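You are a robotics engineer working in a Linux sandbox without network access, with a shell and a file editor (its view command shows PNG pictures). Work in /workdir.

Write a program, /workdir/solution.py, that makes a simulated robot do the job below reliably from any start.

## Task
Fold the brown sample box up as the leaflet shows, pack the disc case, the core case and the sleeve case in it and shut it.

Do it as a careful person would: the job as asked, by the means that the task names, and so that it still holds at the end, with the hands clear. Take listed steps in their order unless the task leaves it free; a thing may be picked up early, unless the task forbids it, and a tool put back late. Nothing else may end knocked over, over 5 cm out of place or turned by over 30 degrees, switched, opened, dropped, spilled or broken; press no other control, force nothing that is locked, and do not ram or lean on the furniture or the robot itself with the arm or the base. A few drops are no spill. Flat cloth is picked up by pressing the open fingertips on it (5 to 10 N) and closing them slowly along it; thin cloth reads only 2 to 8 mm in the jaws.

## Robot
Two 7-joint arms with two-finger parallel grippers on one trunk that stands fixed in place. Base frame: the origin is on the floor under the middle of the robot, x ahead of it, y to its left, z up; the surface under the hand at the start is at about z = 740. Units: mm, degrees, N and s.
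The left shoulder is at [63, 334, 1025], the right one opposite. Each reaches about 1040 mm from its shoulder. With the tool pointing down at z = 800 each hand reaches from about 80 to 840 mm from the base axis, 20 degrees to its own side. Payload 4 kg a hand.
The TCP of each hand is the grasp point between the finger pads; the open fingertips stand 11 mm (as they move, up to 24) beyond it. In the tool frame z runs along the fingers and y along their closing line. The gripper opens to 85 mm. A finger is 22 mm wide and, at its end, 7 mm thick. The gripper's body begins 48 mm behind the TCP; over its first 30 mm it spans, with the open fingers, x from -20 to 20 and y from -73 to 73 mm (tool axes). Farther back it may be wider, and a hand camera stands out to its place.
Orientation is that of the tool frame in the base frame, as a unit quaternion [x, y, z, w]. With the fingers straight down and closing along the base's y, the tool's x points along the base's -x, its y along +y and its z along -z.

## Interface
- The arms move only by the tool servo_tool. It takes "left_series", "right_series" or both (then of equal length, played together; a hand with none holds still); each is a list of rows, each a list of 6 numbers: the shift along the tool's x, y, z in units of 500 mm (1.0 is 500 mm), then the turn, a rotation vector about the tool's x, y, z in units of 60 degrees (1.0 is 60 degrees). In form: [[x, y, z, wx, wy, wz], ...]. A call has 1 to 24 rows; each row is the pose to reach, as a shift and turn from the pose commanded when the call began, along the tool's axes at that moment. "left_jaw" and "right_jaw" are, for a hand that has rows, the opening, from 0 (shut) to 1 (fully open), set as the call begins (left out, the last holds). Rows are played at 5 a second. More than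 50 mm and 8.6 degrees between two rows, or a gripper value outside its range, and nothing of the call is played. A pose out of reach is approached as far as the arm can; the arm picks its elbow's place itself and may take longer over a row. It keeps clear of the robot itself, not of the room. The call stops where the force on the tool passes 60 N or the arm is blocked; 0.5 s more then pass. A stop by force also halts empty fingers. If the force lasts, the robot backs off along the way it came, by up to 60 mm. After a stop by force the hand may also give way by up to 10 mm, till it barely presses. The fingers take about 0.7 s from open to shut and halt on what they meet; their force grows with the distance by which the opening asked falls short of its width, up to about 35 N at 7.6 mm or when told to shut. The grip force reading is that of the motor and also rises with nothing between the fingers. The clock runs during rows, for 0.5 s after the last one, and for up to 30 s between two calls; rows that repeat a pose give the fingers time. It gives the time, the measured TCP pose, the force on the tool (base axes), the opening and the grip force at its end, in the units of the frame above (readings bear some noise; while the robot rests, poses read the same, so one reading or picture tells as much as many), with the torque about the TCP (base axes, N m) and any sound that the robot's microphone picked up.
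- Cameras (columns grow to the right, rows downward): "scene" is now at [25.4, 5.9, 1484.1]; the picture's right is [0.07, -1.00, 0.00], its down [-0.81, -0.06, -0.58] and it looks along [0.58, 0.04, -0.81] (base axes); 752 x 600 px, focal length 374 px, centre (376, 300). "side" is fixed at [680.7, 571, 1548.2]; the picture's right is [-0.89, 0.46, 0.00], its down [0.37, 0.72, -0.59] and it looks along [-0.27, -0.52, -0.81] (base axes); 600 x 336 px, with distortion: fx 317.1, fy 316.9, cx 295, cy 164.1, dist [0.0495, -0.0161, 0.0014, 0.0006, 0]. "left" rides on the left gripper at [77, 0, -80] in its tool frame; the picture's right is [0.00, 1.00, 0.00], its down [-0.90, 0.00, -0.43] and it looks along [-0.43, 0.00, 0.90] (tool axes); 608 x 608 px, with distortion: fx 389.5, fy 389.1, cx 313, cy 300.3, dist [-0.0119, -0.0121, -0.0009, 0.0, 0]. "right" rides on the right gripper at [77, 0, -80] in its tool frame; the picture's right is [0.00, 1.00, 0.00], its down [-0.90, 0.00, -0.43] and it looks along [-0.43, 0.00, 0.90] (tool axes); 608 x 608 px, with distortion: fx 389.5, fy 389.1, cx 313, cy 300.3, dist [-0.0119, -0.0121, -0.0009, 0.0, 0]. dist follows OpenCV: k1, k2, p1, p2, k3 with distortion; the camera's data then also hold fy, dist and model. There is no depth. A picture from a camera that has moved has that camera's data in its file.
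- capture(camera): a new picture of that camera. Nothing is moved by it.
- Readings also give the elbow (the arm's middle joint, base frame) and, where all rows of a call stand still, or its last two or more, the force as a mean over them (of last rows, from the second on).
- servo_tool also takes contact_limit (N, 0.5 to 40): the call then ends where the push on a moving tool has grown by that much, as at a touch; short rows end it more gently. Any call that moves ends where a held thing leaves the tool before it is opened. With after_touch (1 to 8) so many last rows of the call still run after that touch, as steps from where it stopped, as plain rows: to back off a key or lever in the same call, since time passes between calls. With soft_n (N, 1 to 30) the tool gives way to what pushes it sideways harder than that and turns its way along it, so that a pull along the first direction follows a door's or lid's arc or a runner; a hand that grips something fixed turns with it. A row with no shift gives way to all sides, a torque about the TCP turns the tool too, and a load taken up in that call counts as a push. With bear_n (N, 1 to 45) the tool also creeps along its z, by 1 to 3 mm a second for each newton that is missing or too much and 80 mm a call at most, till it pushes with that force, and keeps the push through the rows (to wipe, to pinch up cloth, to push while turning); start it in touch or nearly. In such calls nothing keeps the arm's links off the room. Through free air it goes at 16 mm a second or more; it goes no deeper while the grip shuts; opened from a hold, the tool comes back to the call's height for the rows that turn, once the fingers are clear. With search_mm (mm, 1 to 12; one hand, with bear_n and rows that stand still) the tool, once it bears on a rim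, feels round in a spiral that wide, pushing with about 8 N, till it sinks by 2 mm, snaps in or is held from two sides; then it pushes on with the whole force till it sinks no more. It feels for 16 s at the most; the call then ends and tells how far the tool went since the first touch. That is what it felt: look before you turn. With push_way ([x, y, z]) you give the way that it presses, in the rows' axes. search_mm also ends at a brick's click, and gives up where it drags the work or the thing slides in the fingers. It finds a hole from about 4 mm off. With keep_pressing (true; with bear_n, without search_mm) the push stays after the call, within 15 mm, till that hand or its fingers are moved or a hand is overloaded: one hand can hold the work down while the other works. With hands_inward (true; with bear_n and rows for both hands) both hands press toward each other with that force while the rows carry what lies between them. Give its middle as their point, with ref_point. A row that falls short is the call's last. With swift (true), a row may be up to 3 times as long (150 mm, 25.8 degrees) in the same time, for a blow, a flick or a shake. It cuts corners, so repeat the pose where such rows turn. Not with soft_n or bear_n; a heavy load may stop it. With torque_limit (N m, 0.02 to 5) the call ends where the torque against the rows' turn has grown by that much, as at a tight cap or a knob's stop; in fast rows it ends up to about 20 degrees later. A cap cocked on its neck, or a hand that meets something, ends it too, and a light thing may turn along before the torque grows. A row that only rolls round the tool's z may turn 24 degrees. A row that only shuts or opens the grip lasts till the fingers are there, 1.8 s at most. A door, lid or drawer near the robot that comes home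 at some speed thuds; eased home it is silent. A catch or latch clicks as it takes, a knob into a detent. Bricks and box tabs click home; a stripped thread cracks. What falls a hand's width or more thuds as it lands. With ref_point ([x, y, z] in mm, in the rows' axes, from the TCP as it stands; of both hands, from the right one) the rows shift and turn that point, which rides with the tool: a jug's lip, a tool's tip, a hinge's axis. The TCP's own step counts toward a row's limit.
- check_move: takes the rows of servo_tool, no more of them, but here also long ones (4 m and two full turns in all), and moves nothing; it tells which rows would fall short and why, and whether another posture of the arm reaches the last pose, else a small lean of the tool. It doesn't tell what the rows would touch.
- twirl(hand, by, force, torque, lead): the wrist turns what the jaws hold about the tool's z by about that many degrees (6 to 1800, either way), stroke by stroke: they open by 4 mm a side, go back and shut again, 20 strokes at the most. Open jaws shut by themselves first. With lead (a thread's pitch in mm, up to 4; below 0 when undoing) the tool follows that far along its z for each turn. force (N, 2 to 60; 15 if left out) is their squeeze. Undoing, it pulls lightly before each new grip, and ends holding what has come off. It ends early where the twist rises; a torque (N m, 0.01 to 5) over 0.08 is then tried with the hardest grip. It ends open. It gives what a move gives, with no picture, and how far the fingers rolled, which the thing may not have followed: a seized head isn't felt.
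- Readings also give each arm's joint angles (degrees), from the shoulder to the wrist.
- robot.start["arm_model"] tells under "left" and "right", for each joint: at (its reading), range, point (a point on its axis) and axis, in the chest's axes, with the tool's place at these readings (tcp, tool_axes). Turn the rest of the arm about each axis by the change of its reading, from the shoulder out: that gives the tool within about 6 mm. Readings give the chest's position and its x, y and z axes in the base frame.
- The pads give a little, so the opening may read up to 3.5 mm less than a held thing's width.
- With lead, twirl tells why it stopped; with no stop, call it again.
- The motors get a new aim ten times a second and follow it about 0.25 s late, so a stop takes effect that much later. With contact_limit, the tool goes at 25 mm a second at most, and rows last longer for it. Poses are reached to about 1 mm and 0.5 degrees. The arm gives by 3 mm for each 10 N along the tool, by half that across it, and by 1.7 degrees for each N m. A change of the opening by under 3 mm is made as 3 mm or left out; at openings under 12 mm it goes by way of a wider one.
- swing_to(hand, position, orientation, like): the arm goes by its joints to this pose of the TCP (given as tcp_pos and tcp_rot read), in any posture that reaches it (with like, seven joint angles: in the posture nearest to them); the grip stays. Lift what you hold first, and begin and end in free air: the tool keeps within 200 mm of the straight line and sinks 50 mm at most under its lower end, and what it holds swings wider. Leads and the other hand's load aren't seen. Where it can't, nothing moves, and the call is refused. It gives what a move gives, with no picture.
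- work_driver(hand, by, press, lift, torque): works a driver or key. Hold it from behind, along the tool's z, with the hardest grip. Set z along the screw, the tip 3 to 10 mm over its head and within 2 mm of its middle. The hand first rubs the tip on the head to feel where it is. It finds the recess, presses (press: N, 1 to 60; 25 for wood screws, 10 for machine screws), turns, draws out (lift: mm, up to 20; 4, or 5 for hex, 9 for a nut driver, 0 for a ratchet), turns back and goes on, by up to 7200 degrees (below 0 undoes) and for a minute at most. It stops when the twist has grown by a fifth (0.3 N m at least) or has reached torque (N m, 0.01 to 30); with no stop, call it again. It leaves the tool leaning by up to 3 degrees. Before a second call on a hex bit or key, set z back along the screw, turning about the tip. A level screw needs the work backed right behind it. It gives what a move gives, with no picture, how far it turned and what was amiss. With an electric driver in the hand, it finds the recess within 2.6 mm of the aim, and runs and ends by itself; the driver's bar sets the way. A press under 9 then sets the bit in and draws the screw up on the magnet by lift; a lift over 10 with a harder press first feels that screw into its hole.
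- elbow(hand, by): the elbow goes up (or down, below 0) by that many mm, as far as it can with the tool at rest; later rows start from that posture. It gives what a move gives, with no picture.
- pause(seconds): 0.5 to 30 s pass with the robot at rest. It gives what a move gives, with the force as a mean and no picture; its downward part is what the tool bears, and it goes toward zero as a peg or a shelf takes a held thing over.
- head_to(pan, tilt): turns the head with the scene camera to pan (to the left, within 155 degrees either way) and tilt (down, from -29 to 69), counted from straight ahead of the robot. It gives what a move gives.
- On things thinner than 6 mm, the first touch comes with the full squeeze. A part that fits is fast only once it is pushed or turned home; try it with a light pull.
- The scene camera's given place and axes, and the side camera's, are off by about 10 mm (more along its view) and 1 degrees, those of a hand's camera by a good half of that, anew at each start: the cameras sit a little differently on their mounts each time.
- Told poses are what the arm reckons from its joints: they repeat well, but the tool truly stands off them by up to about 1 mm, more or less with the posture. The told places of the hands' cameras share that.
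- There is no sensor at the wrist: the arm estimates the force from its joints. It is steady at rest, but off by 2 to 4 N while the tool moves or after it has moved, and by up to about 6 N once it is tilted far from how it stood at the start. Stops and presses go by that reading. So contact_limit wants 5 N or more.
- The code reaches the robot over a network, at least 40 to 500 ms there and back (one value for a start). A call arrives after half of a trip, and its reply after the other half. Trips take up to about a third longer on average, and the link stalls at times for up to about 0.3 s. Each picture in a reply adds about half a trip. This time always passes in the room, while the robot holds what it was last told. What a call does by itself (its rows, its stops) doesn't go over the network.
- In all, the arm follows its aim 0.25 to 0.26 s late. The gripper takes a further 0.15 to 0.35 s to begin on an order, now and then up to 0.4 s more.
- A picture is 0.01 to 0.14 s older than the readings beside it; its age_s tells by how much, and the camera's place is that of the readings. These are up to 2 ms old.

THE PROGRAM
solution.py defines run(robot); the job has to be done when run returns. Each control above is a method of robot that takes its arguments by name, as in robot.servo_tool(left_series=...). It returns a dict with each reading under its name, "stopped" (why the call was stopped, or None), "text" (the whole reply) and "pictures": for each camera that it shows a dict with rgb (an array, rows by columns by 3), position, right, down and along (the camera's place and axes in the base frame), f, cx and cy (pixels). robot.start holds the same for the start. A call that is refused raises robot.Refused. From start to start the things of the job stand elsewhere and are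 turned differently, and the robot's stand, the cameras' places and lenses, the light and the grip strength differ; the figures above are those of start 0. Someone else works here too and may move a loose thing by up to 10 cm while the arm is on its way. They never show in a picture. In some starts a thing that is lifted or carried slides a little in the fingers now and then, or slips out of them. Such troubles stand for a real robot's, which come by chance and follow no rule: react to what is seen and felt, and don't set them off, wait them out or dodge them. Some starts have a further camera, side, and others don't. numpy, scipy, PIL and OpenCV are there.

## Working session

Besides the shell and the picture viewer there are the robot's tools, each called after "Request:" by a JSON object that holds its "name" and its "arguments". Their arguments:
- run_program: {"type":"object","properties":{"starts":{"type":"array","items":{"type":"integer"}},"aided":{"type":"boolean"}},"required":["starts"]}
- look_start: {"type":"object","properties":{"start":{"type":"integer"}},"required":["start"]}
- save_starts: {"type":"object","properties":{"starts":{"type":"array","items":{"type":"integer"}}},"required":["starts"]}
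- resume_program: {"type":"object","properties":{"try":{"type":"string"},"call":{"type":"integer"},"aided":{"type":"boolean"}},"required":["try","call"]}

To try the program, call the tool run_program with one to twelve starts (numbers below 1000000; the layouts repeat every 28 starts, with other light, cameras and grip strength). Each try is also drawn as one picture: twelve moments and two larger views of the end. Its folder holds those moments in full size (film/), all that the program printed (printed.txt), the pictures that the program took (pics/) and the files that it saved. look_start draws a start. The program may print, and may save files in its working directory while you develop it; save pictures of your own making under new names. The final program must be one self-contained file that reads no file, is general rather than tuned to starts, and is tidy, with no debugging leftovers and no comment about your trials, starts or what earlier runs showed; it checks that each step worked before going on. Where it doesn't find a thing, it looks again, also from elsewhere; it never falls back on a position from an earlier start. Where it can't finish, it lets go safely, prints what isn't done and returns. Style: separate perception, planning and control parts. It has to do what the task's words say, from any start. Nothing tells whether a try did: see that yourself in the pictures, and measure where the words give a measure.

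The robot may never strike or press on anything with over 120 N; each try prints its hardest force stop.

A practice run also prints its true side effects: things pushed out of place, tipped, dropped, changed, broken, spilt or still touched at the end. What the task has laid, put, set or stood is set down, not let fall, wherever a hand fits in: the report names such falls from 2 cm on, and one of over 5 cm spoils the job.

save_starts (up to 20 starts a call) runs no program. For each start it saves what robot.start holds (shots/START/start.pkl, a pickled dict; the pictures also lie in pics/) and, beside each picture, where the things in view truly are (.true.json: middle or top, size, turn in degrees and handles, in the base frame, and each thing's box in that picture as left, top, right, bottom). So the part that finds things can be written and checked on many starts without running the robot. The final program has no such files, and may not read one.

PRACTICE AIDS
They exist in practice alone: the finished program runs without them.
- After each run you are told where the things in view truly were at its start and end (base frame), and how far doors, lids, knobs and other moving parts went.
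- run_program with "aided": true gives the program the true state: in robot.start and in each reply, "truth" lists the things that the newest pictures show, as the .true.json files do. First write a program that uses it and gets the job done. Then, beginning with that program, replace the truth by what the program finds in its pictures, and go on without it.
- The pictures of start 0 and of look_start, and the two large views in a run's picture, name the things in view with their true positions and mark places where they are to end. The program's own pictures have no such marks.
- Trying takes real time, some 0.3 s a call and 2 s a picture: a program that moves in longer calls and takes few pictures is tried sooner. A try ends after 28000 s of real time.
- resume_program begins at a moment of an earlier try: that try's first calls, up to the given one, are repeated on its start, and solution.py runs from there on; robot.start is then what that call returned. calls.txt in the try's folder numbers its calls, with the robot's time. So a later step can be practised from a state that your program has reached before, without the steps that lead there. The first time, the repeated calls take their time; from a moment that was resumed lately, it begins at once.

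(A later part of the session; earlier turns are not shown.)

```bash
cd /workdir; cat src/p0_head.py src/p1_things.py src/p1b_robot.py
```

```text
"""Folds the sample box, packs the three cases in it and shuts it.

The file has four parts: geometry, perception, planning and control. The job
itself, step by step, comes last. Units are mm, degrees, N and s.

The box frame has its origin on the table under the middle of the box's base,
x across the box and y from the front wall towards the lid.
"""
import functools
import itertools
import re
from collections import namedtuple

import cv2
import numpy as np
from scipy.optimize import least_squares
from scipy.spatial import cKDTree
from scipy.spatial.transform import Rotation

# =============================================================================
# Geometry
# =============================================================================

X, Y, Z = np.eye(3)
HANDS = ("left", "right")
inv = np.linalg.inv
norm = np.linalg.norm


def sind(a):
    return np.sin(np.radians(a))


def cosd(a):
    return np.cos(np.radians(a))


def wrap(a):
    return (a + 180) % 360 - 180


def toward(azimuth):
    return np.array([cosd(azimuth), sind(azimuth), 0.0])


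def azimuth_of(v):
    return np.degrees(np.arctan2(v[1], v[0]))


def turn(vector):
    """The rotation matrix of a rotation vector in degrees."""
    return cv2.Rodrigues(np.radians(np.asarray(vector, float)))[0]


def turn_vector(R):
    return Rotation.from_matrix(R).as_rotvec(degrees=True)


def pose(position=(0, 0, 0), R=np.eye(3)):
    M = np.eye(4)
    M[:3, :3], M[:3, 3] = R, position
    return M


def shifted(M, shift):
    return pose(shift) @ M


def raised(M, height):
    return pose(height * Z) @ M


def apply(M, points):
    return np.asarray(points, float) @ M[:3, :3].T + M[:3, 3]


def blend(A, B, t):
    swing = turn_vector(B[:3, :3] @ A[:3, :3].T)
    return pose(A[:3, 3] + (B - A)[:3, 3] * t, turn(swing * t) @ A[:3, :3])


def flat_pose(x, y, z, yaw):
    return pose([x, y, z], turn(yaw * Z))


def yaw_of(M):
    return azimuth_of(M[:3, 0])


def span(first, last, step):
    """Evenly spaced values from first to last, no more than step apart."""
    return np.linspace(first, last, int(np.ceil(abs(last - first) / step)) + 1)


def symmetric(half):
    """An outline from its right half."""
    return half + [(-x, y) for x, y in reversed(half)]


def corners(low, high):
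    return np.array(list(itertools.product(*zip(low, high))), float)


CARD = 3.0
Panel = namedtuple("Panel", "parent hinge outward width outline")


def box_panels():
    """The panels of the flat blank, each after the one it hangs on."""
    panels = {
        "base": Panel(None, (0, 0), 0, 0, symmetric([(101.5, -61.7), (101.5, 61.7)])),
        "front wall": Panel("base", (0, -61.7), 270, 41.1, symmetric([(102.8, -61.7), (102.8, -102.8)])),
        "wall top": Panel("front wall", (0, -102.8), 270, 6.7, symmetric([(98.6, -102.8), (98.6, -109.5)])),
        "inner wall": Panel("wall top", (0, -109.5), 270, 38.5, symmetric([(98.5, -109.5), (96.2, -148.0)])),
        "back wall": Panel("base", (0, 61.7), 90, 40.9, symmetric([(100.5, 61.7), (100.5, 102.6)])),
        "lid": Panel("back wall", (0, 102.6), 90, 113.1, symmetric([(97.0, 102.6), (97.0, 215.7)])),
        "flap": Panel("lid", (0, 215.7), 90, 32.5, symmetric([(91.0, 215.7), (80.5, 248.2)])),
    }
    pairs = {
        "side": Panel("base", (101.5, 0), 0, 41.0, [(101.5, -58.2), (142.5, -58.2), (142.5, 58.2), (101.5, 58.2)]),
        "front ear": Panel("{} side", (122, -58.2), 270, 52.0,
                           [(104.5, -58.2), (140.8, -58.2), (140.8, -91.0), (131.0, -110.2), (104.5, -110.2)]),
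        "back ear": Panel("{} side", (122, 58.2), 90, 47.5,
                          [(104.0, 58.2), (140.8, 58.2), (140.8, 87.0), (130.5, 105.7), (104.0, 105.7)]),
        "tab": Panel("inner wall", (56, -148.0), 270, 3.2, [(38.5, -148), (73.7, -148), (72.7, -151.2), (39.5, -151.2)]),
        "wing": Panel("lid", (97, 170), 0, 32.2,
                      [(97, 109.0), (106.5, 113.0), (118, 124.0), (129.2, 145.0), (129.2, 197.0), (97, 209.0)]),
    }
    for (side, sign), (name, p) in itertools.product((("right", 1), ("left", -1)), pairs.items()):
        panels[f"{side} {name}"] = Panel(
            p.parent.format(side), (sign * p.hinge[0], p.hinge[1]), p.outward if sign > 0 else 180 - p.outward,
            p.width, [(sign * x, y) for x, y in p.outline])
    return panels


PANELS = box_panels()
PRISMS = {name: np.array([(x, y, z) for x, y in p.outline for z in (0, CARD)]) for name, p in PANELS.items()}
BLANK_MIDDLE = np.array([0, 48.0, 0])
BLANK_RADIUS = 220
CASE_SIZE = np.array([44.0, 74.0, 20.0])
CASES = ("disc", "core", "sleeve")


class Box:
    """The box's pose and the angle by which each of its creases is folded."""

    def __init__(self, frame, angles=()):
        self.frame = frame
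        self.angles = {**dict.fromkeys(PANELS, 0.0), **dict(angles)}

    def at(self, frame):
        return Box(frame, self.angles)

    def folded(self, angles):
        return Box(self.frame, {**self.angles, **angles})

    def frames(self):
        """For each panel, the pose that takes its place in the flat blank to where it is now."""
        frames = {None: self.frame}
        for name, p in PANELS.items():
            frames[name] = frames[p.parent]
            if self.angles[name]:
                R = turn(toward(p.outward - 90) * self.angles[name])
                pivot = np.array([*p.hinge, CARD / 2])
                frames[name] = frames[name] @ pose(pivot - R @ pivot, R)
        return frames

    def crease(self, name):
        """The frame under the middle of a panel's crease, with x toward the unfolded panel."""
        p = PANELS[name]
        return self.frames()[p.parent] @ flat_pose(*p.hinge, 0, p.outward)

    def solids(self):
        frames = self.frames()
        return [apply(frames[name], PRISMS[name]) for name in PANELS]

    def top(self):
        return max(solid[:, 2].max() for solid in self.solids())

    def middle(self):
        return apply(self.frame, BLANK_MIDDLE)


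class Case(namedtuple("Case", "frame size")):
    """A case at rest: the frame under its middle and its extent along that frame's axes."""

    def solids(self):
        return [apply(self.frame, corners(self.size * [-0.5, -0.5, 0], self.size * [0.5, 0.5, 1]))]

    def middle(self):
        return apply(self.frame, self.size[2] / 2 * Z)

    def lies_flat(self):
        return self.size[2] == CASE_SIZE[2]


TIP = 23.7
TIP_HALF_WIDTH = 11.0
JAW_MAX = 85.0
UPPER_ARM, FOREARM, WRIST = 421.0, 314.4, 309.5
JOINT_STIFFNESS = 1000 * np.array([4200, 1330, 500, 750, 430, 440, 390.0])
TOOL_GIVE = np.array([0.05, 0.05, 0.33])


def other(hand):
    return HANDS[1 - HANDS.index(hand)]


def own_side(hand):
    return 1 if hand == "left" else -1


def attitude(camera, lean=0, way=0):
    """Fingers down, with the camera toward one azimuth and the wrist leaning toward another."""
    return turn(toward(way + 90) * lean) @ turn(camera * Z) @ np.diag([1.0, -1, -1])


def heading_and_tilt(R):
    axis = np.cross(Z, -R[:, 2])
    tilt = axis / max(norm(axis), 1e-9) * np.degrees(np.arctan2(norm(axis), -R[2, 2]))
    return azimuth_of(turn(-tilt) @ R[:, 0]), tilt


def tip_length(opening):
    """How far the fingertips stand beyond the TCP; they swing on links as they open."""
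    return TIP - 57.15 + np.sqrt(57.15 ** 2 - max(opening / 2 - 6, 0) ** 2)


def tip_at(point, R, opening=0, across=(0, 0)):
    """The tool pose that puts the fingertips' middle, or a place beside it, at the point."""
    return pose(np.asarray(point, float) - R @ [*across, tip_length(opening)], R)


def backed(M, distance):
    return M @ pose(-distance * Z)


@functools.lru_cache(maxsize=None)
def hand_shape(opening):
    """Points that fill the gripper, its camera and the wrist, in the tool frame."""
    tip, half = tip_length(opening), opening / 2
    blocks = [((-20, -43, -95), (20, 43, -48)), ((-58, -16, -112), (-38, 16, -72)),
              ((62, -17, -100), (96, 17, -66)), ((40, -46, -170), (85, 46, -138))]
    for s in (1, -1):
        blocks += [((-11, s * half, tip - 37), (11, s * (half + 6.5), tip)),
                   ((-8, s * half, tip - 40), (8, s * (half + 13), tip - 6)),
                   ((-17, s * half, tip - 70), (17, s * (half + 30), tip - 48)),
                   ((-17, s * 20, -80), (17, s * (63 + half / 4), tip - 75))]
    points = [list(itertools.product(*(span(a, b, 16) for a, b in zip(*block)))) for block in blocks]
    points += [[toward(a) * (38 if z > -140 else 46) + z * Z for a in range(0, 360, 30)] for z in range(-80, -350, -22)]
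    return np.vstack(points)


class Arm:
    """The kinematics of one arm."""

    def __init__(self, model, chest):
        self.points, self.tcp = apply(chest, model["point"]), apply(chest, model["tcp"])
        self.axes, self.readings = np.array(model["axis"]) @ chest[:3, :3].T, model["at"]
        self.shoulder = np.array([*self.points[0, :2], self.points[1, 2]])
        self.roll_sign = np.sign(self.axes[6] @ (self.points[5] - self.tcp))

    def jacobian(self, angles):
        M, points, axes = np.eye(4), [], []
        for point, axis, zero, angle in zip(self.points, self.axes, self.readings, angles):
            points.append(apply(M, point))
            axes.append(M[:3, :3] @ axis)
            R = turn(axes[-1] * (angle - zero))
            M = pose(points[-1] - R @ points[-1], R) @ M
        return np.vstack([np.cross(axes, apply(M, self.tcp) - points).T, np.transpose(axes)])

    def aim_for(self, M, force, angles):
        """The pose to ask for so that the arm, giving way to this force on the fingertips, stands at M."""
        R, J = M[:3, :3], self.jacobian(angles)
        give = (J / JOINT_STIFFNESS) @ J.T @ np.r_[force, np.cross(TIP * R[:, 2], force)]
        shift = give[:3] + R @ (TOOL_GIVE * (R.T @ force))
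        return pose(M[:3, 3] - shift, turn(-np.degrees(give[3:])) @ R)

    def joints(self, M):
        """The places of the elbow, taken as high as it can be, and of the wrist."""
        wrist = apply(M, -WRIST * Z)
        reach = np.clip(norm(wrist - self.shoulder), 150, UPPER_ARM + FOREARM - 1)
        along = (wrist - self.shoulder) / norm(wrist - self.shoulder)
        up = Z - along[2] * along
        ahead = (reach ** 2 + UPPER_ARM ** 2 - FOREARM ** 2) / (2 * reach)
        return self.shoulder + ahead * along + np.sqrt(UPPER_ARM ** 2 - ahead ** 2) * up / norm(up), wrist

    def roll(self, M):
        """About the last joint's angle: 0 with the camera facing away from the shoulder."""
        return wrap(heading_and_tilt(M[:3, :3])[0] - self.bearing(M))

    def bearing(self, M):
        return azimuth_of(apply(M, -WRIST * Z) - self.shoulder)
```

```bash
cd /workdir; cat src/p2_perception.py
```

```text
# =============================================================================
# Perception
# =============================================================================

MOUNT_ERROR = np.array([4, 4, 10, 0.7, 0.7, 0.7])
TABLE_HUE = np.array([0.268, 0.365, 0.332])


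def nudge(error):
    """The pose made of a shift and a rotation vector."""
    return pose(error[:3], turn(error[3:]))


def grown(mask, radius):
    disc = cv2.getStructuringElement(cv2.MORPH_ELLIPSE, (2 * radius + 1,) * 2)
    return cv2.dilate(mask.astype(np.uint8), disc) > 0


def opened(mask):
    """The mask without its lone pixels."""
    return mask & (cv2.boxFilter(mask.astype(np.uint8), -1, (3, 3), normalize=False) >= 4)


def hues(rgb):
    """Red less green and green less blue, as shares of the brightness, and the brightness."""
    r, g, b = np.moveaxis(rgb, 2, 0)
    total = r + g + b + 6
    return (r - g) / total, (g - b) / total, total / 3


class View:
    """A picture, freed of lens distortion and sorted by colour."""

    def __init__(self, picture, mount=np.eye(4)):
        axes = np.column_stack([picture[k] for k in ("right", "down", "along")])
        self.told = pose(picture["position"], Rotation.from_matrix(axes).as_matrix())
        self.pose = self.told @ mount
        self.focal = np.array([picture["f"], picture.get("fy", picture["f"])])
        self.centre = np.array([picture["cx"], picture["cy"]]) - 0.5
        lens = np.array([[self.focal[0], 0, self.centre[0]], [0, self.focal[1], self.centre[1]], [0, 0, 1]])
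        rgb = np.asarray(picture["rgb"], np.float32)
        rgb = cv2.undistort(rgb, lens, np.array(picture.get("dist", np.zeros(5)), float))
        self._sort(cv2.GaussianBlur(rgb, (0, 0), 0.8))
        self.rim = self._card_rim()

    def _sort(self, rgb):
        warm, yellow, light = hues(rgb)
        greenish = (warm < -0.055) & (abs(yellow - 0.035) < 0.06) & (light > 40)
        if greenish.mean() > 0.02:
            table = np.median(rgb[greenish], axis=0)
            rgb = rgb * (TABLE_HUE / TABLE_HUE.sum() * table.sum() / table).astype(np.float32)
            warm, yellow, light = hues(rgb)
        self.redness = rgb[..., 0] - rgb[..., 1]
        self.table = (warm < -0.045) & (warm > -0.2) & (yellow > -0.03) & (yellow < 0.1) & (light > 20)
        self.card = (warm > 0.035) & (warm < 0.17) & (yellow > 0.07) & (yellow < 0.22) & (light > 45)
        self.white = (light > 150) & (abs(warm) < 0.05) & (yellow < 0.06)
        noise = 1.5 / (light + 1)
        self.cases = {"disc": (yellow < -0.04 - noise) & (warm < 0),
                      "core": (warm - yellow > 0.05 + 2 * noise) & (yellow > -0.06),
                      "sleeve": (yellow - warm > 0.23 + noise) & (yellow > 0.1) & (warm < -0.08)}

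    def _card_rim(self):
        """Points on the border between card and table, to a fraction of a pixel."""
        near = grown(self.card, 3) & grown(self.table, 3) & ~grown(sum(self.cases.values()), 3)
        points = []
        for dy, dx in ((0, 1), (1, 0)):
            a, b = self.redness[:-1, :-1], self.redness[dy:, dx:][:len(near) - 1, :near.shape[1] - 1]
            rows, cols = np.nonzero((a * b < 0) & (abs(a - b) > 5) & near[:-1, :-1])
            part = a[rows, cols] / (a[rows, cols] - b[rows, cols])
            points.append(np.column_stack([cols + dx * part, rows + dy * part]))
        return np.vstack(points)

    def project(self, points):
        p = (points - self.pose[:3, 3]) @ self.pose[:3, :3]
        return p[..., :2] / np.maximum(p[..., 2:], 10) * self.focal + self.centre

    def onto_level(self, pixels, z):
        """Where the rays through these pixels meet the level z."""
        rays = np.column_stack([(pixels - self.centre) / self.focal, np.ones(len(pixels))]) @ self.pose[:3, :3].T
        return self.pose[:3, 3] + rays * ((z - self.pose[2, 3]) / np.minimum(rays[:, 2], -1e-3))[:, None]

    def hulls(self, solids):
        return [cv2.convexHull(self.project(s).astype(np.float32))[:, 0] for s in solids]

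    def outside(self, solids, pixels):
        """How far the pixels lie outside the silhouette of the convex solids, below 0 inside."""
        distance = np.full(len(pixels), np.inf)
        for solid in solids:
            projected = self.project(solid)
            hull = projected[cv2.convexHull(projected.astype(np.float32), returnPoints=False)[:, 0]]
            edges = np.roll(hull, -1, axis=0) - hull
            normals = edges[:, ::-1] * [1, -1] / (norm(edges, axis=1)[:, None] + 1e-9)
            distance = np.minimum(distance, (normals @ pixels.T - (normals * hull).sum(1)[:, None]).max(0))
        return distance

    def silhouette(self, solids):
        return filled(self.table.shape, self.hulls(solids))

    def from_above(self, mask, grid, z):
        """The mask as it would lie on the level z, on a grid."""
        pixels = self.project(grid.points(z)).astype(np.float32)
        return cv2.remap(mask.astype(np.float32), pixels[..., 0], pixels[..., 1], cv2.INTER_LINEAR)


def filled(shape, polygons):
    mask = np.zeros(shape, np.uint8)
    for polygon in polygons:
        cv2.fillConvexPoly(mask, np.round(np.clip(polygon, -1e4, 1e4) * 8).astype(np.int32), 1, shift=3)
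    return mask > 0


class Grid:
    """Square cells on the table; rows run along y and columns along x."""

    def __init__(self, low, high, cell):
        self.low, self.cell = np.array(low, float), cell
        self.shape = tuple(((np.array(high) - self.low) // cell + 1).astype(int)[::-1])

    def points(self, z):
        rows, cols = np.indices(self.shape)
        return np.dstack([self.low[0] + cols * self.cell, self.low[1] + rows * self.cell, np.full(self.shape, z)])

    def cells(self, points):
        return (np.asarray(points)[..., :2] - self.low) / self.cell

    def read(self, values, points):
        cols, rows = np.moveaxis(np.round(self.cells(points)).astype(int), -1, 0)
        return values[np.clip(rows, 0, self.shape[0] - 1), np.clip(cols, 0, self.shape[1] - 1)]

    def distance_to(self, mask):
        return cv2.distanceTransform((~mask).astype(np.uint8), cv2.DIST_L2, 5) * self.cell


TABLE_GRID = Grid((-100, -800), (1100, 800), 4)


def rims_near(views, solids, reach, count=400):
    """For each view, a sample of its card rim within so many pixels of the solids' silhouette."""
    rims = [view.rim[abs(view.outside(solids, view.rim)) < reach] for view in views]
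    return [rim[::len(rim) // count + 1] for rim in rims]


def robust_fit(misfit, start, prior, scales):
    """Minimises pixel misfits, counting outliers ever less, plus the squares of prior."""
    values = np.array(start, float)
    for scale in scales:
        def residuals(v):
            r = misfit(v)
            return np.r_[np.sign(r) * np.sqrt(np.log1p((r / scale) ** 2)) * scale, prior(v)]
        values = least_squares(lambda v: residuals(v - 100), values + 100, diff_step=2e-4, max_nfev=12, ftol=1e-4).x - 100
    return values


def search_box(views, box):
    """The box, folded as it is, wherever on the table its silhouette fits best."""
    z, (x, y, _) = box.frame[2, 3], box.frame[:3, 3]
    patch = Grid((x - 360, y - 360), (x + 360, y + 360), TABLE_GRID.cell)
    seen = [view.from_above(view.card * 1.0 - view.table, TABLE_GRID, z) for view in views]
    best = []
    for yaw in range(0, 360, 4):
        solids = box.at(flat_pose(x, y, z, yaw)).solids()
        score = 0
        for view, colours in zip(views, seen):
            shape = filled(patch.shape, [patch.cells(view.onto_level(h, z)) for h in view.hulls(solids)])
            score = score + cv2.filter2D(colours, -1, np.float32(2.0 * shape - grown(shape, 8)),
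                                         borderType=cv2.BORDER_CONSTANT)
        row, col = np.unravel_index(np.argmax(score), score.shape)
        best.append((score[row, col], *(TABLE_GRID.low + np.array([col, row]) * TABLE_GRID.cell), z, yaw))
    return box.at(flat_pose(*max(best)[1:]))


def refine_box(views, box, creases, scales):
    """Fits the box's pose and the given creases to the card's rim in the views."""
    start = np.array([*box.frame[:2, 3], yaw_of(box.frame)] + [box.angles[c] for c in creases])
    rims = rims_near(views, box.solids(), 4 * scales[0] + 3)

    def box_of(v):
        return Box(flat_pose(v[0], v[1], box.frame[2, 3], v[2]), {**box.angles, **dict(zip(creases, v[3:]))})

    def misfit(v):
        solids = box_of(v).solids()
        return np.concatenate([view.outside(solids, rim) for view, rim in zip(views, rims)])

    weights = np.array([0.02] * 3 + [0.1] * len(creases))
    return box_of(robust_fit(misfit, start, lambda v: (v - start) * weights, scales))


def scan_crease(views, box, crease):
    """The box with this crease at the angle that explains the colours best."""
    def wrong_pixels(angle):
        solids = box.folded({crease: angle}).solids()
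        shapes = [view.silhouette(solids) for view in views]
        wrong = sum(np.count_nonzero(s & v.table) - np.count_nonzero(s & v.card) for s, v in zip(shapes, views))
        return wrong + 2 * abs(angle - box.angles[crease])

    return box.folded({crease: min([box.angles[crease], *range(-5, 131, 5)], key=wrong_pixels)})


def agreement(views, box):
    """The share of the box's outline, where it is seen against the table, that has card's rim on it."""
    hits = total = 0
    for view in views:
        shape = view.silhouette(box.solids())
        outline = shape & grown(~shape, 1) & grown(view.table, 4)
        rim = np.zeros(shape.shape, bool)
        rim[tuple(np.round(view.rim).astype(int).T[::-1])] = True
        hits, total = hits + np.count_nonzero(outline & grown(rim, 2)), total + np.count_nonzero(outline)
    return hits / max(total, 200)


def measure_box(views, box, creases):
    """The box near its expected place, with the given creases measured, or None if it is not there."""
    box = refine_box(views, box, [], (10, 3))
    for crease in list(creases) * min(len(creases), 2):
        box = scan_crease(views, box, crease)
    box = refine_box(views, box, creases, (2.5, 1))
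    return box if agreement(views, box) > 0.6 else None


def calibrate(views_by_camera, box):
    """Finds how each camera sits on its mount from views of the flat blank; returns the mounts and the box."""
    cameras = list(views_by_camera)
    start = np.r_[box.frame[:3, 3], yaw_of(box.frame), np.zeros(6 * len(cameras))]
    weights = np.r_[[0.02] * 4, np.tile(2 / MOUNT_ERROR, len(cameras))]
    views = [view for camera in cameras for view in views_by_camera[camera]]

    def settle(v):
        mounts = {camera: nudge(error) for camera, error in zip(cameras, v[4:].reshape(-1, 6))}
        for camera in cameras:
            for view in views_by_camera[camera]:
                view.pose = view.told @ mounts[camera]
        return mounts, box.at(flat_pose(*v[:4]))

    def misfit(v):
        solids = settle(v)[1].solids()
        return np.concatenate([view.outside(solids, rim) for view, rim in zip(views, rims)])

    values = start
    for reach, scales in ((25, (8, 3)), (5, (1,))):
        rims = rims_near(views, settle(values)[1].solids(), reach, 300)
        values = robust_fit(misfit, values, lambda v: (v - start) * weights, scales)
    return settle(values)


def case_outline(view, name, level, near=None):
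    """Pixels round this case's patch of colour and its white labels, or None."""
    colour = opened(view.cases[name])
    count, labels = cv2.connectedComponents(grown(colour | view.white, 2).astype(np.uint8))
    rows, cols = np.nonzero(colour | view.white)
    pixels, labels, coloured = np.column_stack([cols, rows]).astype(float), labels[rows, cols], colour[rows, cols]
    spots = view.onto_level(pixels, level + CASE_SIZE[2])
    coloured &= (spots[:, 0] > 100) & (spots[:, 0] < 900) & (abs(spots[:, 1]) < 620)
    if near is not None:
        coloured &= norm(spots[:, :2] - near[:2], axis=1) < 190
    areas = np.bincount(labels, coloured * (norm(spots - view.pose[:3, 3], axis=1) / view.focal[0]) ** 2, count)
    if areas.max() < 150:
        return None
    patch = labels == areas.argmax()
    away = norm(spots - spots[patch & coloured].mean(0), axis=1)
    alone = away[patch].max() < 110
    hull = cv2.convexHull(pixels[coloured & (away < 85) | patch & alone].astype(np.float32))[:, 0]
    if (hull < 6).any() or (hull > np.array(colour.shape[::-1]) - 7).any():
        return None
    return np.vstack([np.linspace(a, b, int(norm(b - a) / 2) + 1, endpoint=False)
                      for a, b in zip(hull, np.roll(hull, -1, axis=0))])


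def find_case(view, name, level, near=None):
    """The case as it lies on the level, and the misfit of its outline in mm; (None, inf) if it is not in view."""
    outline = case_outline(view, name, level, near)
    if outline is None:
        return None, np.inf
    fits = []
    for axes, doubt in (((0, 1, 2), 0), ((2, 1, 0), 0.4), ((2, 0, 1), 0.4)):
        size = CASE_SIZE[list(axes)]
        (x, y), sides, angle = cv2.minAreaRect(view.onto_level(outline, level + 0.6 * size[2])[:, :2].astype(np.float32))
        for yaw in (angle, angle + 90) if doubt else (angle + 90 * (sides[0] > sides[1]),):
            def misfit(v):
                return view.outside(Case(flat_pose(v[0], v[1], level, v[2]), size).solids(), outline)
            v = robust_fit(misfit, (x, y, yaw), lambda v: [], (3,))
            case = Case(flat_pose(v[0], v[1], level, v[2]), size)
            pixel = norm(case.middle() - view.pose[:3, 3]) / view.focal[0]
            fits.append((np.mean(abs(misfit(v))) * pixel + doubt, case))
    error, case = min(fits, key=lambda fit: fit[0])
    return case, error


def held_case(view, name, case, across):
    """The case where it sits in the fingers: it may have slid or tipped between them, about the axis across."""
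    outline = case_outline(view, name, case.frame[2, 3] + case.size[2] - CASE_SIZE[2], case.middle())
    if outline is None:
        return case
    sideways, middle = np.cross(across, Z), case.middle()

    def slid(v):
        move = pose(middle + v[0] * sideways + v[1] * Z, turn(v[2] * across)) @ pose(-middle)
        return Case(move @ case.frame, case.size)

    return slid(robust_fit(lambda v: view.outside(slid(v).solids(), outline), np.zeros(3), lambda v: v * 0.3, (20, 3)))


class Table:
    """Where the table top is free: how far each place is from its edges and from the things that stay on it."""

    def __init__(self, view, level, loose_things):
        self.level = level
        loose = grown(view.silhouette([s for thing in loose_things for s in thing.solids()]), 7)
        seen = view.from_above(view.table, TABLE_GRID, level) > 0.5
        seen = ~grown(~grown(seen, 3), 3)
        _, labels, stats, _ = cv2.connectedComponentsWithStats(seen.astype(np.uint8))
        seen = labels == 1 + np.argmax(stats[1:, cv2.CC_STAT_AREA])
        top = filled(seen.shape, [cv2.convexHull(np.argwhere(seen)[:, ::-1].astype(np.int32))[:, 0]])
        taken = top & ~seen & (view.from_above(loose, TABLE_GRID, level) < 0.5)
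        self._edge = TABLE_GRID.distance_to(~top) - TABLE_GRID.distance_to(top)
        self._room = TABLE_GRID.distance_to(grown(taken & ~grown(~taken, 2), 2))

    def inside(self, points):
        """How far the points lie within the table's edges."""
        return TABLE_GRID.read(self._edge, points)

    def room(self, points):
        """How far the points are, seen from above, from things that stand on the table."""
        return TABLE_GRID.read(self._room, points)
```

```bash
cd /workdir; cat src/p3_planning.py src/p4_control.py
```

```text
# =============================================================================
# Planning
# =============================================================================

Stroke = namedtuple("Stroke", "hand poses opening detail cost", defaults=(0, None, 0))
Grip = namedtuple("Grip", "hand pose width cost")

STRADDLE = 25
LID_SPREAD = 60
BACK_SWING = 55
ASIDE = {hand: pose([340, 540 * own_side(hand), 1070], attitude(25 * own_side(hand))) for hand in HANDS}
PACKED_AT = {"disc": (-55, 4.5), "core": (0, 4.5), "sleeve": (55, 4.5)}


def penalty(value, good, bad):
    """0 on the good side of good, 1 at bad, and steep beyond."""
    share = max((value - good) / (bad - good), 0)
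    return share ** 2 + 10 * max(share - 1, 0)


def finger(crease, out, up, camera):
    """Upright shut fingers with the lower edge of their inner side so far out from a crease and up from the table."""
    return crease @ tip_at([out + TIP_HALF_WIDTH, 0, up], attitude(camera))


def under_side(angle, radius):
    """Where a point on a panel's underside is at this fold angle: out from the crease, and up."""
    half = CARD / 2
    return radius * cosd(angle) + half * sind(angle), half + radius * sind(angle) - half * cosd(angle)


def folding_finger(crease, width, angle, camera):
    """The finger pose that holds a panel at this angle: by its edge up to upright, then by its underside."""
    if angle < 90:
        out, up = under_side(angle, width)
        return finger(crease, out, max(up - 11, 1.5), camera)
    return finger(crease, *under_side(angle, width - 11), camera)


def resting_on(point, R):
    """Shut fingers over the point, with their lowest corner at its height."""
    return tip_at(np.asarray(point) + Z * (abs(R[2, :2]) @ [8, 4.5]), R)


def ear_finger(box, ear, angle, camera, height=10):
    """The finger pose that has turned an ear in by about this angle."""
    side = PANELS[ear].parent
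    sx, sy = np.sign(PANELS[ear].hinge)
    x = 101.5 + 20 * cosd(box.angles[side]) - 38 * sind(angle)
    return box.frame @ tip_at([sx * x, sy * (58.2 + 38 * cosd(angle)), height], attitude(camera))


def inner_wall_pinch(box, angle):
    """The pinch on the upturned inner wall that has raised the front wall to this angle."""
    lean = angle / 4
    y, z = -61.7 - 47.8 * cosd(angle) + 18 * sind(lean), CARD / 2 + 47.8 * sind(angle) + 18 * cosd(lean)
    return box.frame @ tip_at([0, y, z], attitude(180, lean, 90))


def straddle(box, y, z, lean=0, opening=STRADDLE):
    """Fingers astride the front wall, the outer one's tip so far behind its crease and above the table."""
    return box.frame @ tip_at([-35, -61.7 + y, z], attitude(180, lean, 270), opening, (0, -opening / 2))


def rolling_over(box):
    """From outside the half-raised front wall: one finger stands it up while the other lays the inner wall over."""
    def on_wall(angle, lean, radius=35):
        out, up = under_side(angle, radius)
        return straddle(box, -out, up, lean)

    return [straddle(box, -80, 85, 30), straddle(box, -75, 35, 56), on_wall(50, 56), on_wall(66, 54),
            on_wall(88, 32), on_wall(90, 15), on_wall(90, 0, 30), straddle(box, -CARD / 2, 16)]


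def wing_pinch(box, wing, camera, lean, angle):
    """The pinch on a lid wing that has raised the back wall to this angle."""
    sx, inward = np.sign(PANELS[wing].hinge[0]), np.clip(box.angles[wing] - 90, 3, 25)
    R = turn(-sx * inward * Y) @ attitude(camera, lean, 90)
    return box.folded({"back wall": angle}).frames()["lid"] @ tip_at([sx * (97 - 12 * sind(inward)), 165, 13.5], R)


def lid_point(box, back, lid, radius):
    """A point on the middle line of the lid's outside, so far from its crease, in the box frame."""
    return apply(Box(np.eye(4), {"back wall": back, "lid": lid}).frames()["lid"], [0, 102.6 + radius, 0])


def lid_fingers(box, point, lean, behind=0):
    """Spread fingers leaning back, with the front one's tip at a point of the box frame or behind it."""
    return box.frame @ tip_at(point, attitude(180, lean, 90), LID_SPREAD, (0, -LID_SPREAD / 2 - behind))


def lid_push(box, back, lid):
    """The pose whose front finger holds the lid at these angles from behind."""
    slope, lean = back + lid, 40
    if slope <= 60:
        return lid_fingers(box, lid_point(box, back, lid, 114.6) - 15 * np.array([0, sind(lean), cosd(lean)]), lean, 13)
    radius = np.interp(slope, [70, 110, 140], [100, 85, 58])
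    return lid_fingers(box, lid_point(box, back, lid, radius), lean, np.interp(slope, [60, 75, 135, 145], [11, 7, 6.5, 0]))


def lid_clamp(box, lid):
    """The pose with the front finger on the lid at this angle and the other behind the upright back wall."""
    slope = 90 - lid
    radius = (LID_SPREAD * cosd(slope + 16) - CARD / 2 * (1 - sind(slope))) / cosd(slope)
    return lid_fingers(box, lid_point(box, 90, lid, radius), slope + 16)


def flap_finger(box, lid, flap, radius=23):
    """Shut fingers whose tip holds the flap of the nearly closed lid at this angle."""
    frames = Box(np.eye(4), {"back wall": 90, "lid": lid, "flap": flap}).frames()
    point = apply(frames["flap"], [0, 215.7 + radius, 0])
    return box.frame @ tip_at(point, attitude(270, 12, 270), 0, (-TIP_HALF_WIDTH, 0))


def route(arm, start, goal, height, roll):
    """Poses up to the height, across and down; the wrist, now at roll, turns the way its joint allows."""
    (heading, tilt), (last_heading, last_tilt) = (heading_and_tilt(M[:3, :3]) for M in (start, goal))
    roll += wrap(arm.roll(start) - roll)
    swing = arm.roll(goal) - roll + wrap(arm.bearing(goal) - arm.bearing(start))
    swing += wrap(last_heading - heading - swing)
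    first, last = (raised(M, max(height - M[2, 3], 0))[:3, 3] for M in (start, goal))
    return [pose(first + (last - first) * t, turn(tilt + (last_tilt - tilt) * t) @ attitude(heading + swing * t))
            for t in np.linspace(0, 1, 9)] + [goal]


def clear_height(box):
    """A height for the TCP at which the fingers pass over the box and the cases."""
    return max(box.top(), box.frame[2, 3] + CASE_SIZE[2]) + 60


def height_over(points, start, end, level):
    """A height for a carried case's underside at which it clears the points beside its way."""
    way = cKDTree(np.linspace(start, end, 20)[:, :2])
    return np.max(points[way.query(points[:, :2])[0] < 85, 2], initial=level) + 18


def surface_points(thing):
    """Points on the edges and diagonals of a thing's solids."""
    pairs = [pair for solid in thing.solids() for pair in itertools.combinations(solid[1::2], 2)]
    return np.vstack([np.linspace(a, b, int(norm(b - a) / 8) + 2) for a, b in pairs])


def watch_poses(box):
    """A pose for each hand from which its camera sees the box."""
    x, y, z = box.middle()
    x, y = np.clip(x + 15, 330, 520), np.clip(y, -80, 80)
    return {hand: pose([x, y + 190 * own_side(hand), z + 255], attitude(0)) for hand in HANDS}


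def calibration_poses(box):
    """Pairs of poses that show the blank to both cameras, turned and tilted differently each time."""
    watch = watch_poses(box)
    places = {hand: watch[hand][:3, 3] - [25, 70 * own_side(hand), 10] for hand in HANDS}
    return [{hand: pose(places[hand], attitude(camera * own_side(hand), lean, 90 * own_side(hand))) for hand in HANDS}
            for camera, lean in ((-80, 28), (80, 0))] + [watch]


class Planner:
    """Chooses hands, attitudes and places by how far they keep from every limit."""

    def __init__(self, arms, table):
        self.arms, self.table = arms, table

    def strain(self, hand, poses):
        """How near the worst of the poses comes to the arm's joint limits."""
        arm, worst = self.arms[hand], 0
        for M, roll in zip(poses, np.unwrap([arm.roll(M) for M in poses], period=360)):
            elbow, wrist = arm.joints(M)
            reach = norm(wrist - arm.shoulder)
            bend = np.degrees(np.arccos(np.clip((wrist - elbow) @ M[:3, 2] / norm(wrist - elbow), -1, 1)))
            worst = max(worst, penalty(reach, 300, 252) + penalty(reach, 640, 720)
                        + penalty(bend, 90, 112) + penalty(abs(roll), 100, 155))
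        return worst

    def crowding(self, poses, opening):
        """How near the hand comes to the things that stand on the table."""
        points = np.vstack([apply(M, hand_shape(opening)) for M in poses])
        points = points[points[:, 2] < self.table.level + 300]
        return penalty((self.table.room(points) + 0.1 * (points[:, 2] - self.table.level)).min(), 60, 15)

    def cost(self, stroke):
        return stroke.cost + self.strain(stroke.hand, stroke.poses) + self.crowding(stroke.poses, stroke.opening)

    def best(self, strokes):
        return min(strokes, key=self.cost)

    def _forearm(self, hand, M):
        elbow, wrist = self.arms[hand].joints(M)
        return np.vstack([np.linspace(elbow, wrist, 7), np.linspace(wrist, apply(M, -190 * Z), 3)])

    def beside(self, stroke, poses):
        """For each of these poses of the other hand, the cost of its being there during the stroke."""
        swept = cKDTree(np.vstack([apply(M, hand_shape(stroke.opening)) for M in stroke.poses]))
        links = cKDTree(np.vstack([self._forearm(stroke.hand, M) for M in stroke.poses]))
        return np.array([penalty(min(swept.query(apply(M, hand_shape(0)), distance_upper_bound=60)[0].min(), 60), 55, 15)
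                         + penalty(links.query(self._forearm(other(stroke.hand), M))[0].min(), 210, 125) for M in poses])

    def with_hold(self, box, options):
        """Of (stroke, spot) options the best stroke, and a pose in which the other hand presses on its spot."""
        walls = np.vstack([surface_points(box), box.middle() + 900 * Z])
        walls = cKDTree(walls[walls[:, 2] > self.table.level + 10])
        leans = [(lean, way) for lean in (14, 28) for way in range(0, 360, 45)]
        attitudes = [attitude(way + offset, lean, way) for lean, way in leans for offset in (0, 90, 180, 270)]
        found = []
        for stroke, spot in options:
            holds = [box.frame @ resting_on([*spot, CARD], R) for R in attitudes]
            costs = self.beside(stroke, holds) + [
                self.cost(Stroke(other(stroke.hand), [M])) + 0.3 * (1 + M[2, 2])
                + penalty(walls.query(apply(M, hand_shape(0)))[0].min(), 25, 6) for M in holds]
            found.append((self.cost(stroke) + costs.min(), stroke, holds[costs.argmin()]))
        return min(found, key=lambda option: option[0])[1:]

    def panel_fold(self, box, holds):
        """How to fold one of the panels in holds, which maps each to the spot to hold down meanwhile."""
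        options = []
        for (name, spot), hand, camera in itertools.product(holds.items(), HANDS, (0, 180)):
            crease, width = box.crease(name), PANELS[name].width
            poses = [finger(crease, out, 0, camera) for out in (width + 6, 0, -0.8 * width)]
            off_table = penalty(self.table.inside(apply(crease, (width + 8) * X)), 15, -5)
            options.append((Stroke(hand, poses, 0, (name, camera), off_table), spot))
        return self.with_hold(box, options)

    def ear_fold(self, box, ears):
        """How to fold these ears, which are at the same end of the box."""
        spot = (0, -35 * np.sign(PANELS[ears[0]].hinge[1]))
        return self.with_hold(box, [
            (Stroke(hand, [ear_finger(box, ear, a, camera) for ear in ears for a in (-45, 60, 135)], 0, camera), spot)
            for hand in HANDS for camera in (0, 90, 180, 270)])

    def front_fold(self, box):
        """How to hold the base while the left hand raises the front wall and rolls the inner wall over."""
        stroke = Stroke("left", [inner_wall_pinch(box, 0), inner_wall_pinch(box, 80), straddle(box, 0, 10)], 36)
        return self.with_hold(box, [(stroke, (x, 45)) for x in (0, 30)])

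    def wall_press(self, box):
        """A pose for the right hand's fingertips on top of the front wall, beside the left hand."""
        poses = [box.frame @ tip_at([72, -53, 44], attitude(camera, 20, 350)) for camera in (90, 270)]
        costs = self.beside(Stroke("left", [straddle(box, 0, 10)], STRADDLE), poses)
        return poses[np.argmin(costs + [self.strain("right", [M]) for M in poses])]

    def back_fold(self, box):
        """How to pinch a wing to raise the back wall."""
        options = []
        for wing, camera, lean in itertools.product(("right wing", "left wing"), (90, 270), (18, 28)):
            poses = [wing_pinch(box, wing, camera, lean, angle) for angle in (0, 30, BACK_SWING)]
            spot = (-40 * np.sign(PANELS[wing].hinge[0]), -5)
            options.append((Stroke("right", poses + [lid_push(box, 92, 0)], 26, (wing, camera, lean)), spot))
        return self.with_hold(box, options)

    def work_place(self):
        """Where the box is to be folded: its front to the robot's left, with room for the hands on either side."""
        def cost(place):
            x, y, yaw = place
            frame = flat_pose(x, y, self.table.level, yaw)
            near = apply(frame, [(143, -100, 0), (143, 100, 0), (130, 200, 0)])
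            far = apply(frame, [(-143, y, 0) for y in range(-140, 241, 40)])
            ends = apply(frame, [(0, -150, 0), (0, 250, 0)])
            return (penalty(self.table.inside(near).min(), 30, 0) + penalty(self.table.room(far).min(), 110, 25)
                    + penalty(self.table.room(apply(frame, BLANK_MIDDLE)), BLANK_RADIUS + 25, BLANK_RADIUS + 5)
                    + penalty(self.table.inside(ends).min(), 60, 10)
                    + ((x - 430) / 150) ** 2 + ((y - 55) / 90) ** 2 + ((yaw - 180) / 20) ** 2)

        x, y, yaw = min(itertools.product(range(300, 561, 5), range(-5, 136, 10), range(168, 193, 4)), key=cost)
        return flat_pose(x, y, self.table.level, yaw)

    @staticmethod
    def slides(box, goal):
        """The two ways to the goal: straight to its place, then round one way or the other."""
        first, last, yaw = box.middle(), apply(goal, BLANK_MIDDLE), yaw_of(box.frame)
        swing = wrap(yaw_of(goal) - yaw)
        for angle in (swing, swing - 360 * np.sign(swing)):
            places = [(p, yaw) for p in np.linspace(first, last, 5)] + [(last, a) for a in span(yaw, yaw + angle, 8)]
            yield abs(angle), [flat_pose(*p, a) @ pose(-BLANK_MIDDLE) for p, a in places]

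    def slide(self, box, goal):
        """How to pinch a raised side and slide the blank to the goal."""
        strokes = []
        for name, hand, camera in itertools.product(("right side", "left side"), HANDS, (90, 270)):
            angle = box.angles[name]
            for along in (35, -35) * (angle > 55):
                pinch = inv(box.frame) @ box.crease(name) @ pose([0, along, CARD / 2], turn(Y * (90 - angle)))
                pinch = pinch @ tip_at([0, 0, 16], attitude(camera))
                strokes += [Stroke(hand, [frame @ pinch for frame in frames], 40, frames[-1], swing / 400)
                            for swing, frames in self.slides(box, goal)]
        return self.best(strokes)

    def work_zone(self, box, goal):
        """For each cell of the table, how far it is from all that the blank and the fingers will sweep."""
        def footprint(frame):
            return filled(TABLE_GRID.shape, [cv2.convexHull(
                TABLE_GRID.cells(np.vstack(box.at(frame).solids())).astype(np.float32))[:, 0]])

        swept = sum(footprint(frame) for frame in next(self.slides(box, goal))[1][:5]) > 0
        circle = norm(TABLE_GRID.points(goal[2, 3]) - apply(goal, BLANK_MIDDLE), axis=2) < BLANK_RADIUS + 30
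        return TABLE_GRID.distance_to(grown(swept, 4) | grown(footprint(box.frame), 9) | circle)

    def grips(self, case, neighbours=(), hands=HANDS, axes=(0, 1), leans=(0, 12, -12, 24, -24)):
        """The ways to grip a case across these of its axes, best first."""
        others = cKDTree(np.vstack([9000 * Z, *neighbours]))
        found = []
        for hand, axis, flip, lean in itertools.product(hands, axes, (0, 180), leans):
            width, camera = case.size[axis], 90 * (1 - axis) + flip
            opening = min(width + 16, JAW_MAX)
            depth = max(case.size[2] - 16, 5) + 8 * abs(sind(lean))
            M = case.frame @ tip_at(depth * Z, attitude(camera, lean, camera), width)
            gap = others.query(apply(M, hand_shape(opening)))[0].min()
            cost = self.cost(Stroke(hand, [M], opening)) + penalty(gap, 16, 4) + abs(lean) / 80
            found.append(Grip(hand, M, width, cost))
        return sorted(found, key=lambda grip: grip.cost)

    def parking(self, case, grip, zone, others):
        """A free place for the case, out of the work zone and easy to pick from."""
        spots = TABLE_GRID.points(self.table.level)[::4, ::4].reshape(-1, 3)
        spots = spots[(TABLE_GRID.read(zone, spots) > 50) & (self.table.inside(spots) > 50)]
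        reach = norm((spots - self.arms[grip.hand].shoulder)[:, :2], axis=1)
        spots = spots[(reach > 250) & (reach < 680)]

        def cost(spot):
            move = spot - case.frame[:3, 3]
            way = np.linspace(case.frame[:3, 3], spot, 8)[2:]
            upright = pose(spot + 25 * Z, attitude(azimuth_of(spot - self.arms[grip.hand].shoulder)))
            return (norm(move) / 500 + penalty(self.table.inside(spot), 100, 45)
                    + penalty(self.table.room(way).min(), 60, 10) + penalty(self.table.room(spot), 150, 70)
                    + sum(penalty(norm((spot - c.middle())[:2]), 135, 100) for c in others)
                    + self.strain(grip.hand, [shifted(grip.pose, move)]) + self.strain(grip.hand, [upright]))

        return shifted(case.frame, min(spots, key=cost) - case.frame[:3, 3]) if len(spots) else None


# =============================================================================
# Control
# =============================================================================

class Mishap(Exception):
    """A move did not go as planned; the step is to be looked at and tried again."""


class Hands:
    """Moves both hands through poses given in the base frame."""

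    def __init__(self, robot):
        self.robot, self.reply, self.clicks = robot, robot.start, 0
        chest = pose(self.reply["chest position"], np.transpose(self.reply["chest axes"]))
        self.arms = {hand: Arm(self.reply["arm_model"][hand], chest) for hand in HANDS}
        self.aim = {hand: self.pose(hand) for hand in HANDS}
        self.jaw = {hand: self.opening(hand) for hand in HANDS}

    def pose(self, hand):
        return pose(self.reply[f"{hand}_tcp_pos"], Rotation.from_quat(self.reply[f"{hand}_tcp_rot"]).as_matrix())

    def force(self, hand):
        return np.array(self.reply[f"{hand}_contact_force"])

    def opening(self, hand):
        return self.reply[f"{hand}_opening"]

    def angles(self, hand):
        return self.reply[f"{hand}_joint angles"]

    def loaded(self, hand, M, force):
        """The aim at which the hand stands at M with this force on its fingertips."""
        return self.arms[hand].aim_for(M, np.asarray(force, float), self.angles(hand))

    def pause(self, seconds):
        self._take(self.robot.pause(seconds=seconds))

    def go(self, hand, path, jaw=None, **options):
        return self.move({hand: path}, {} if jaw is None else {hand: jaw}, **options)

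    def grip(self, hand, opening):
        """Sets the opening and gives the fingers time."""
        self.go(hand, self.aim[hand], opening, rest=4)

    def move(self, paths, jaws=(), step=45, rest=0, guard=None, carrying=False):
        """Takes the hands through their paths together, by at most step mm a row.

        Returns False where a touch of guard newtons ended the move early.
        """
        rows = self._rows(paths, step, rest)
        jaws = dict(jaws)
        self.jaw.update(jaws)
        while any(rows.values()):
            before = dict(self.aim)
            stop = self._play({hand: poses[:24] for hand, poses in rows.items()}, jaws, guard)
            if not stop:
                rows, jaws = {hand: poses[24:] for hand, poses in rows.items()}, {}
            elif "held thing" in stop and not carrying:
                row = re.search(r"row (\d+)", stop)
                left = {hand: poses[min(int(row[1]) if row else 1, len(poses)) - 1:] for hand, poses in rows.items()}
                count = len(next(iter(left.values())))
                rows = self._rows({hand: left.get(hand, [before[hand]] * count) for hand in HANDS}, step, 0)
            elif guard and "held thing" not in stop:
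                return False
            else:
                raise Mishap(stop)
        return True

    def travel(self, goals, height, jaws=(), **options):
        """Takes the hands through free air to their goals, no lower than the height on the way."""
        self.move({hand: route(self.arms[hand], self.aim[hand], goal, height,
                               self.arms[hand].roll_sign * self.angles(hand)[6])
                   for hand, goal in goals.items()}, jaws, rest=1, **options)
        for hand in goals:
            if norm(self.force(hand)) < 9:
                self.aim[hand] = self.pose(hand)

    def _rows(self, paths, step, rest):
        """Poses along the paths, near enough to each other to be the rows of a call."""
        paths = {hand: [self.aim[hand], *np.reshape(path, (-1, 4, 4))] for hand, path in paths.items()}
        legs = {hand: list(zip(path, path[1:])) for hand, path in paths.items()}
        lengths = np.max([[max(norm((B - A)[:3, 3]) / step, norm(turn_vector(A[:3, :3].T @ B[:3, :3])) / 8)
                           for A, B in pairs] for pairs in legs.values()], axis=0)
        ends = np.r_[0, np.cumsum(lengths + 1e-6)]
        times = np.interp(span(0, ends[-1], 1)[1:], ends, range(len(ends)))
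        for corner, (before, after) in enumerate(zip(lengths, lengths[1:]), 1):
            if min(before, after) > 0.05 and self._bends(paths, corner):
                times = np.r_[times[abs(times - corner) > 1e-3], corner]
        times = [*np.sort(times), *[len(lengths)] * rest]
        indices = np.minimum(np.array(times, int), len(lengths) - 1)
        return {hand: [blend(*pairs[i], t - i) for i, t in zip(indices, times)] for hand, pairs in legs.items()}

    @staticmethod
    def _bends(paths, corner):
        ways = [np.diff([M[:3, 3] for M in path[corner - 1:corner + 2]], axis=0) for path in paths.values()]
        return any(a @ b < cosd(25) * norm(a) * norm(b) for a, b in ways)

    def _play(self, rows, jaws, guard):
        """One call of servo_tool; returns why it stopped, or None."""
        call = {"contact_limit": guard} if guard else {}
        for hand, poses in rows.items():
            steps = [inv(self.aim[hand]) @ M for M in poses]
            call[f"{hand}_series"] = [[*map(float, S[:3, 3] / 500), *map(float, turn_vector(S[:3, :3]) / 60)]
                                      for S in steps]
            if hand in jaws:
                call[f"{hand}_jaw"] = float(np.clip(jaws[hand] / JAW_MAX, 0, 1))
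        self._take(self.robot.servo_tool(**call))
        stop = self.reply["stopped"]
        for hand in HANDS:
            short = f"{hand} hand out of reach" in self.reply["text"]
            if hand in rows and not (stop or short):
                self.aim[hand] = rows[hand][-1]
            elif hand in rows or stop and norm(self.force(hand)) < 9:
                self.aim[hand] = self.pose(hand)
            if short and hand in rows and norm((self.aim[hand] - rows[hand][-1])[:3, 3]) > 25 and not stop:
                raise Mishap(f"the {hand} hand fell short")
        return stop

    def _take(self, reply):
        self.reply = reply
        self.clicks += sum(line.count("click") for line in reply["text"].splitlines() if "heard" in line)


class Eyes:
    """Takes pictures, corrected for how each camera was found to sit on its mount."""

    def __init__(self, robot):
        self.robot, self.mounts = robot, {}

    def view(self, camera):
        picture = self.robot.capture(camera=camera)["pictures"][camera]
        return View(picture, self.mounts.get(camera, np.eye(4)))
```

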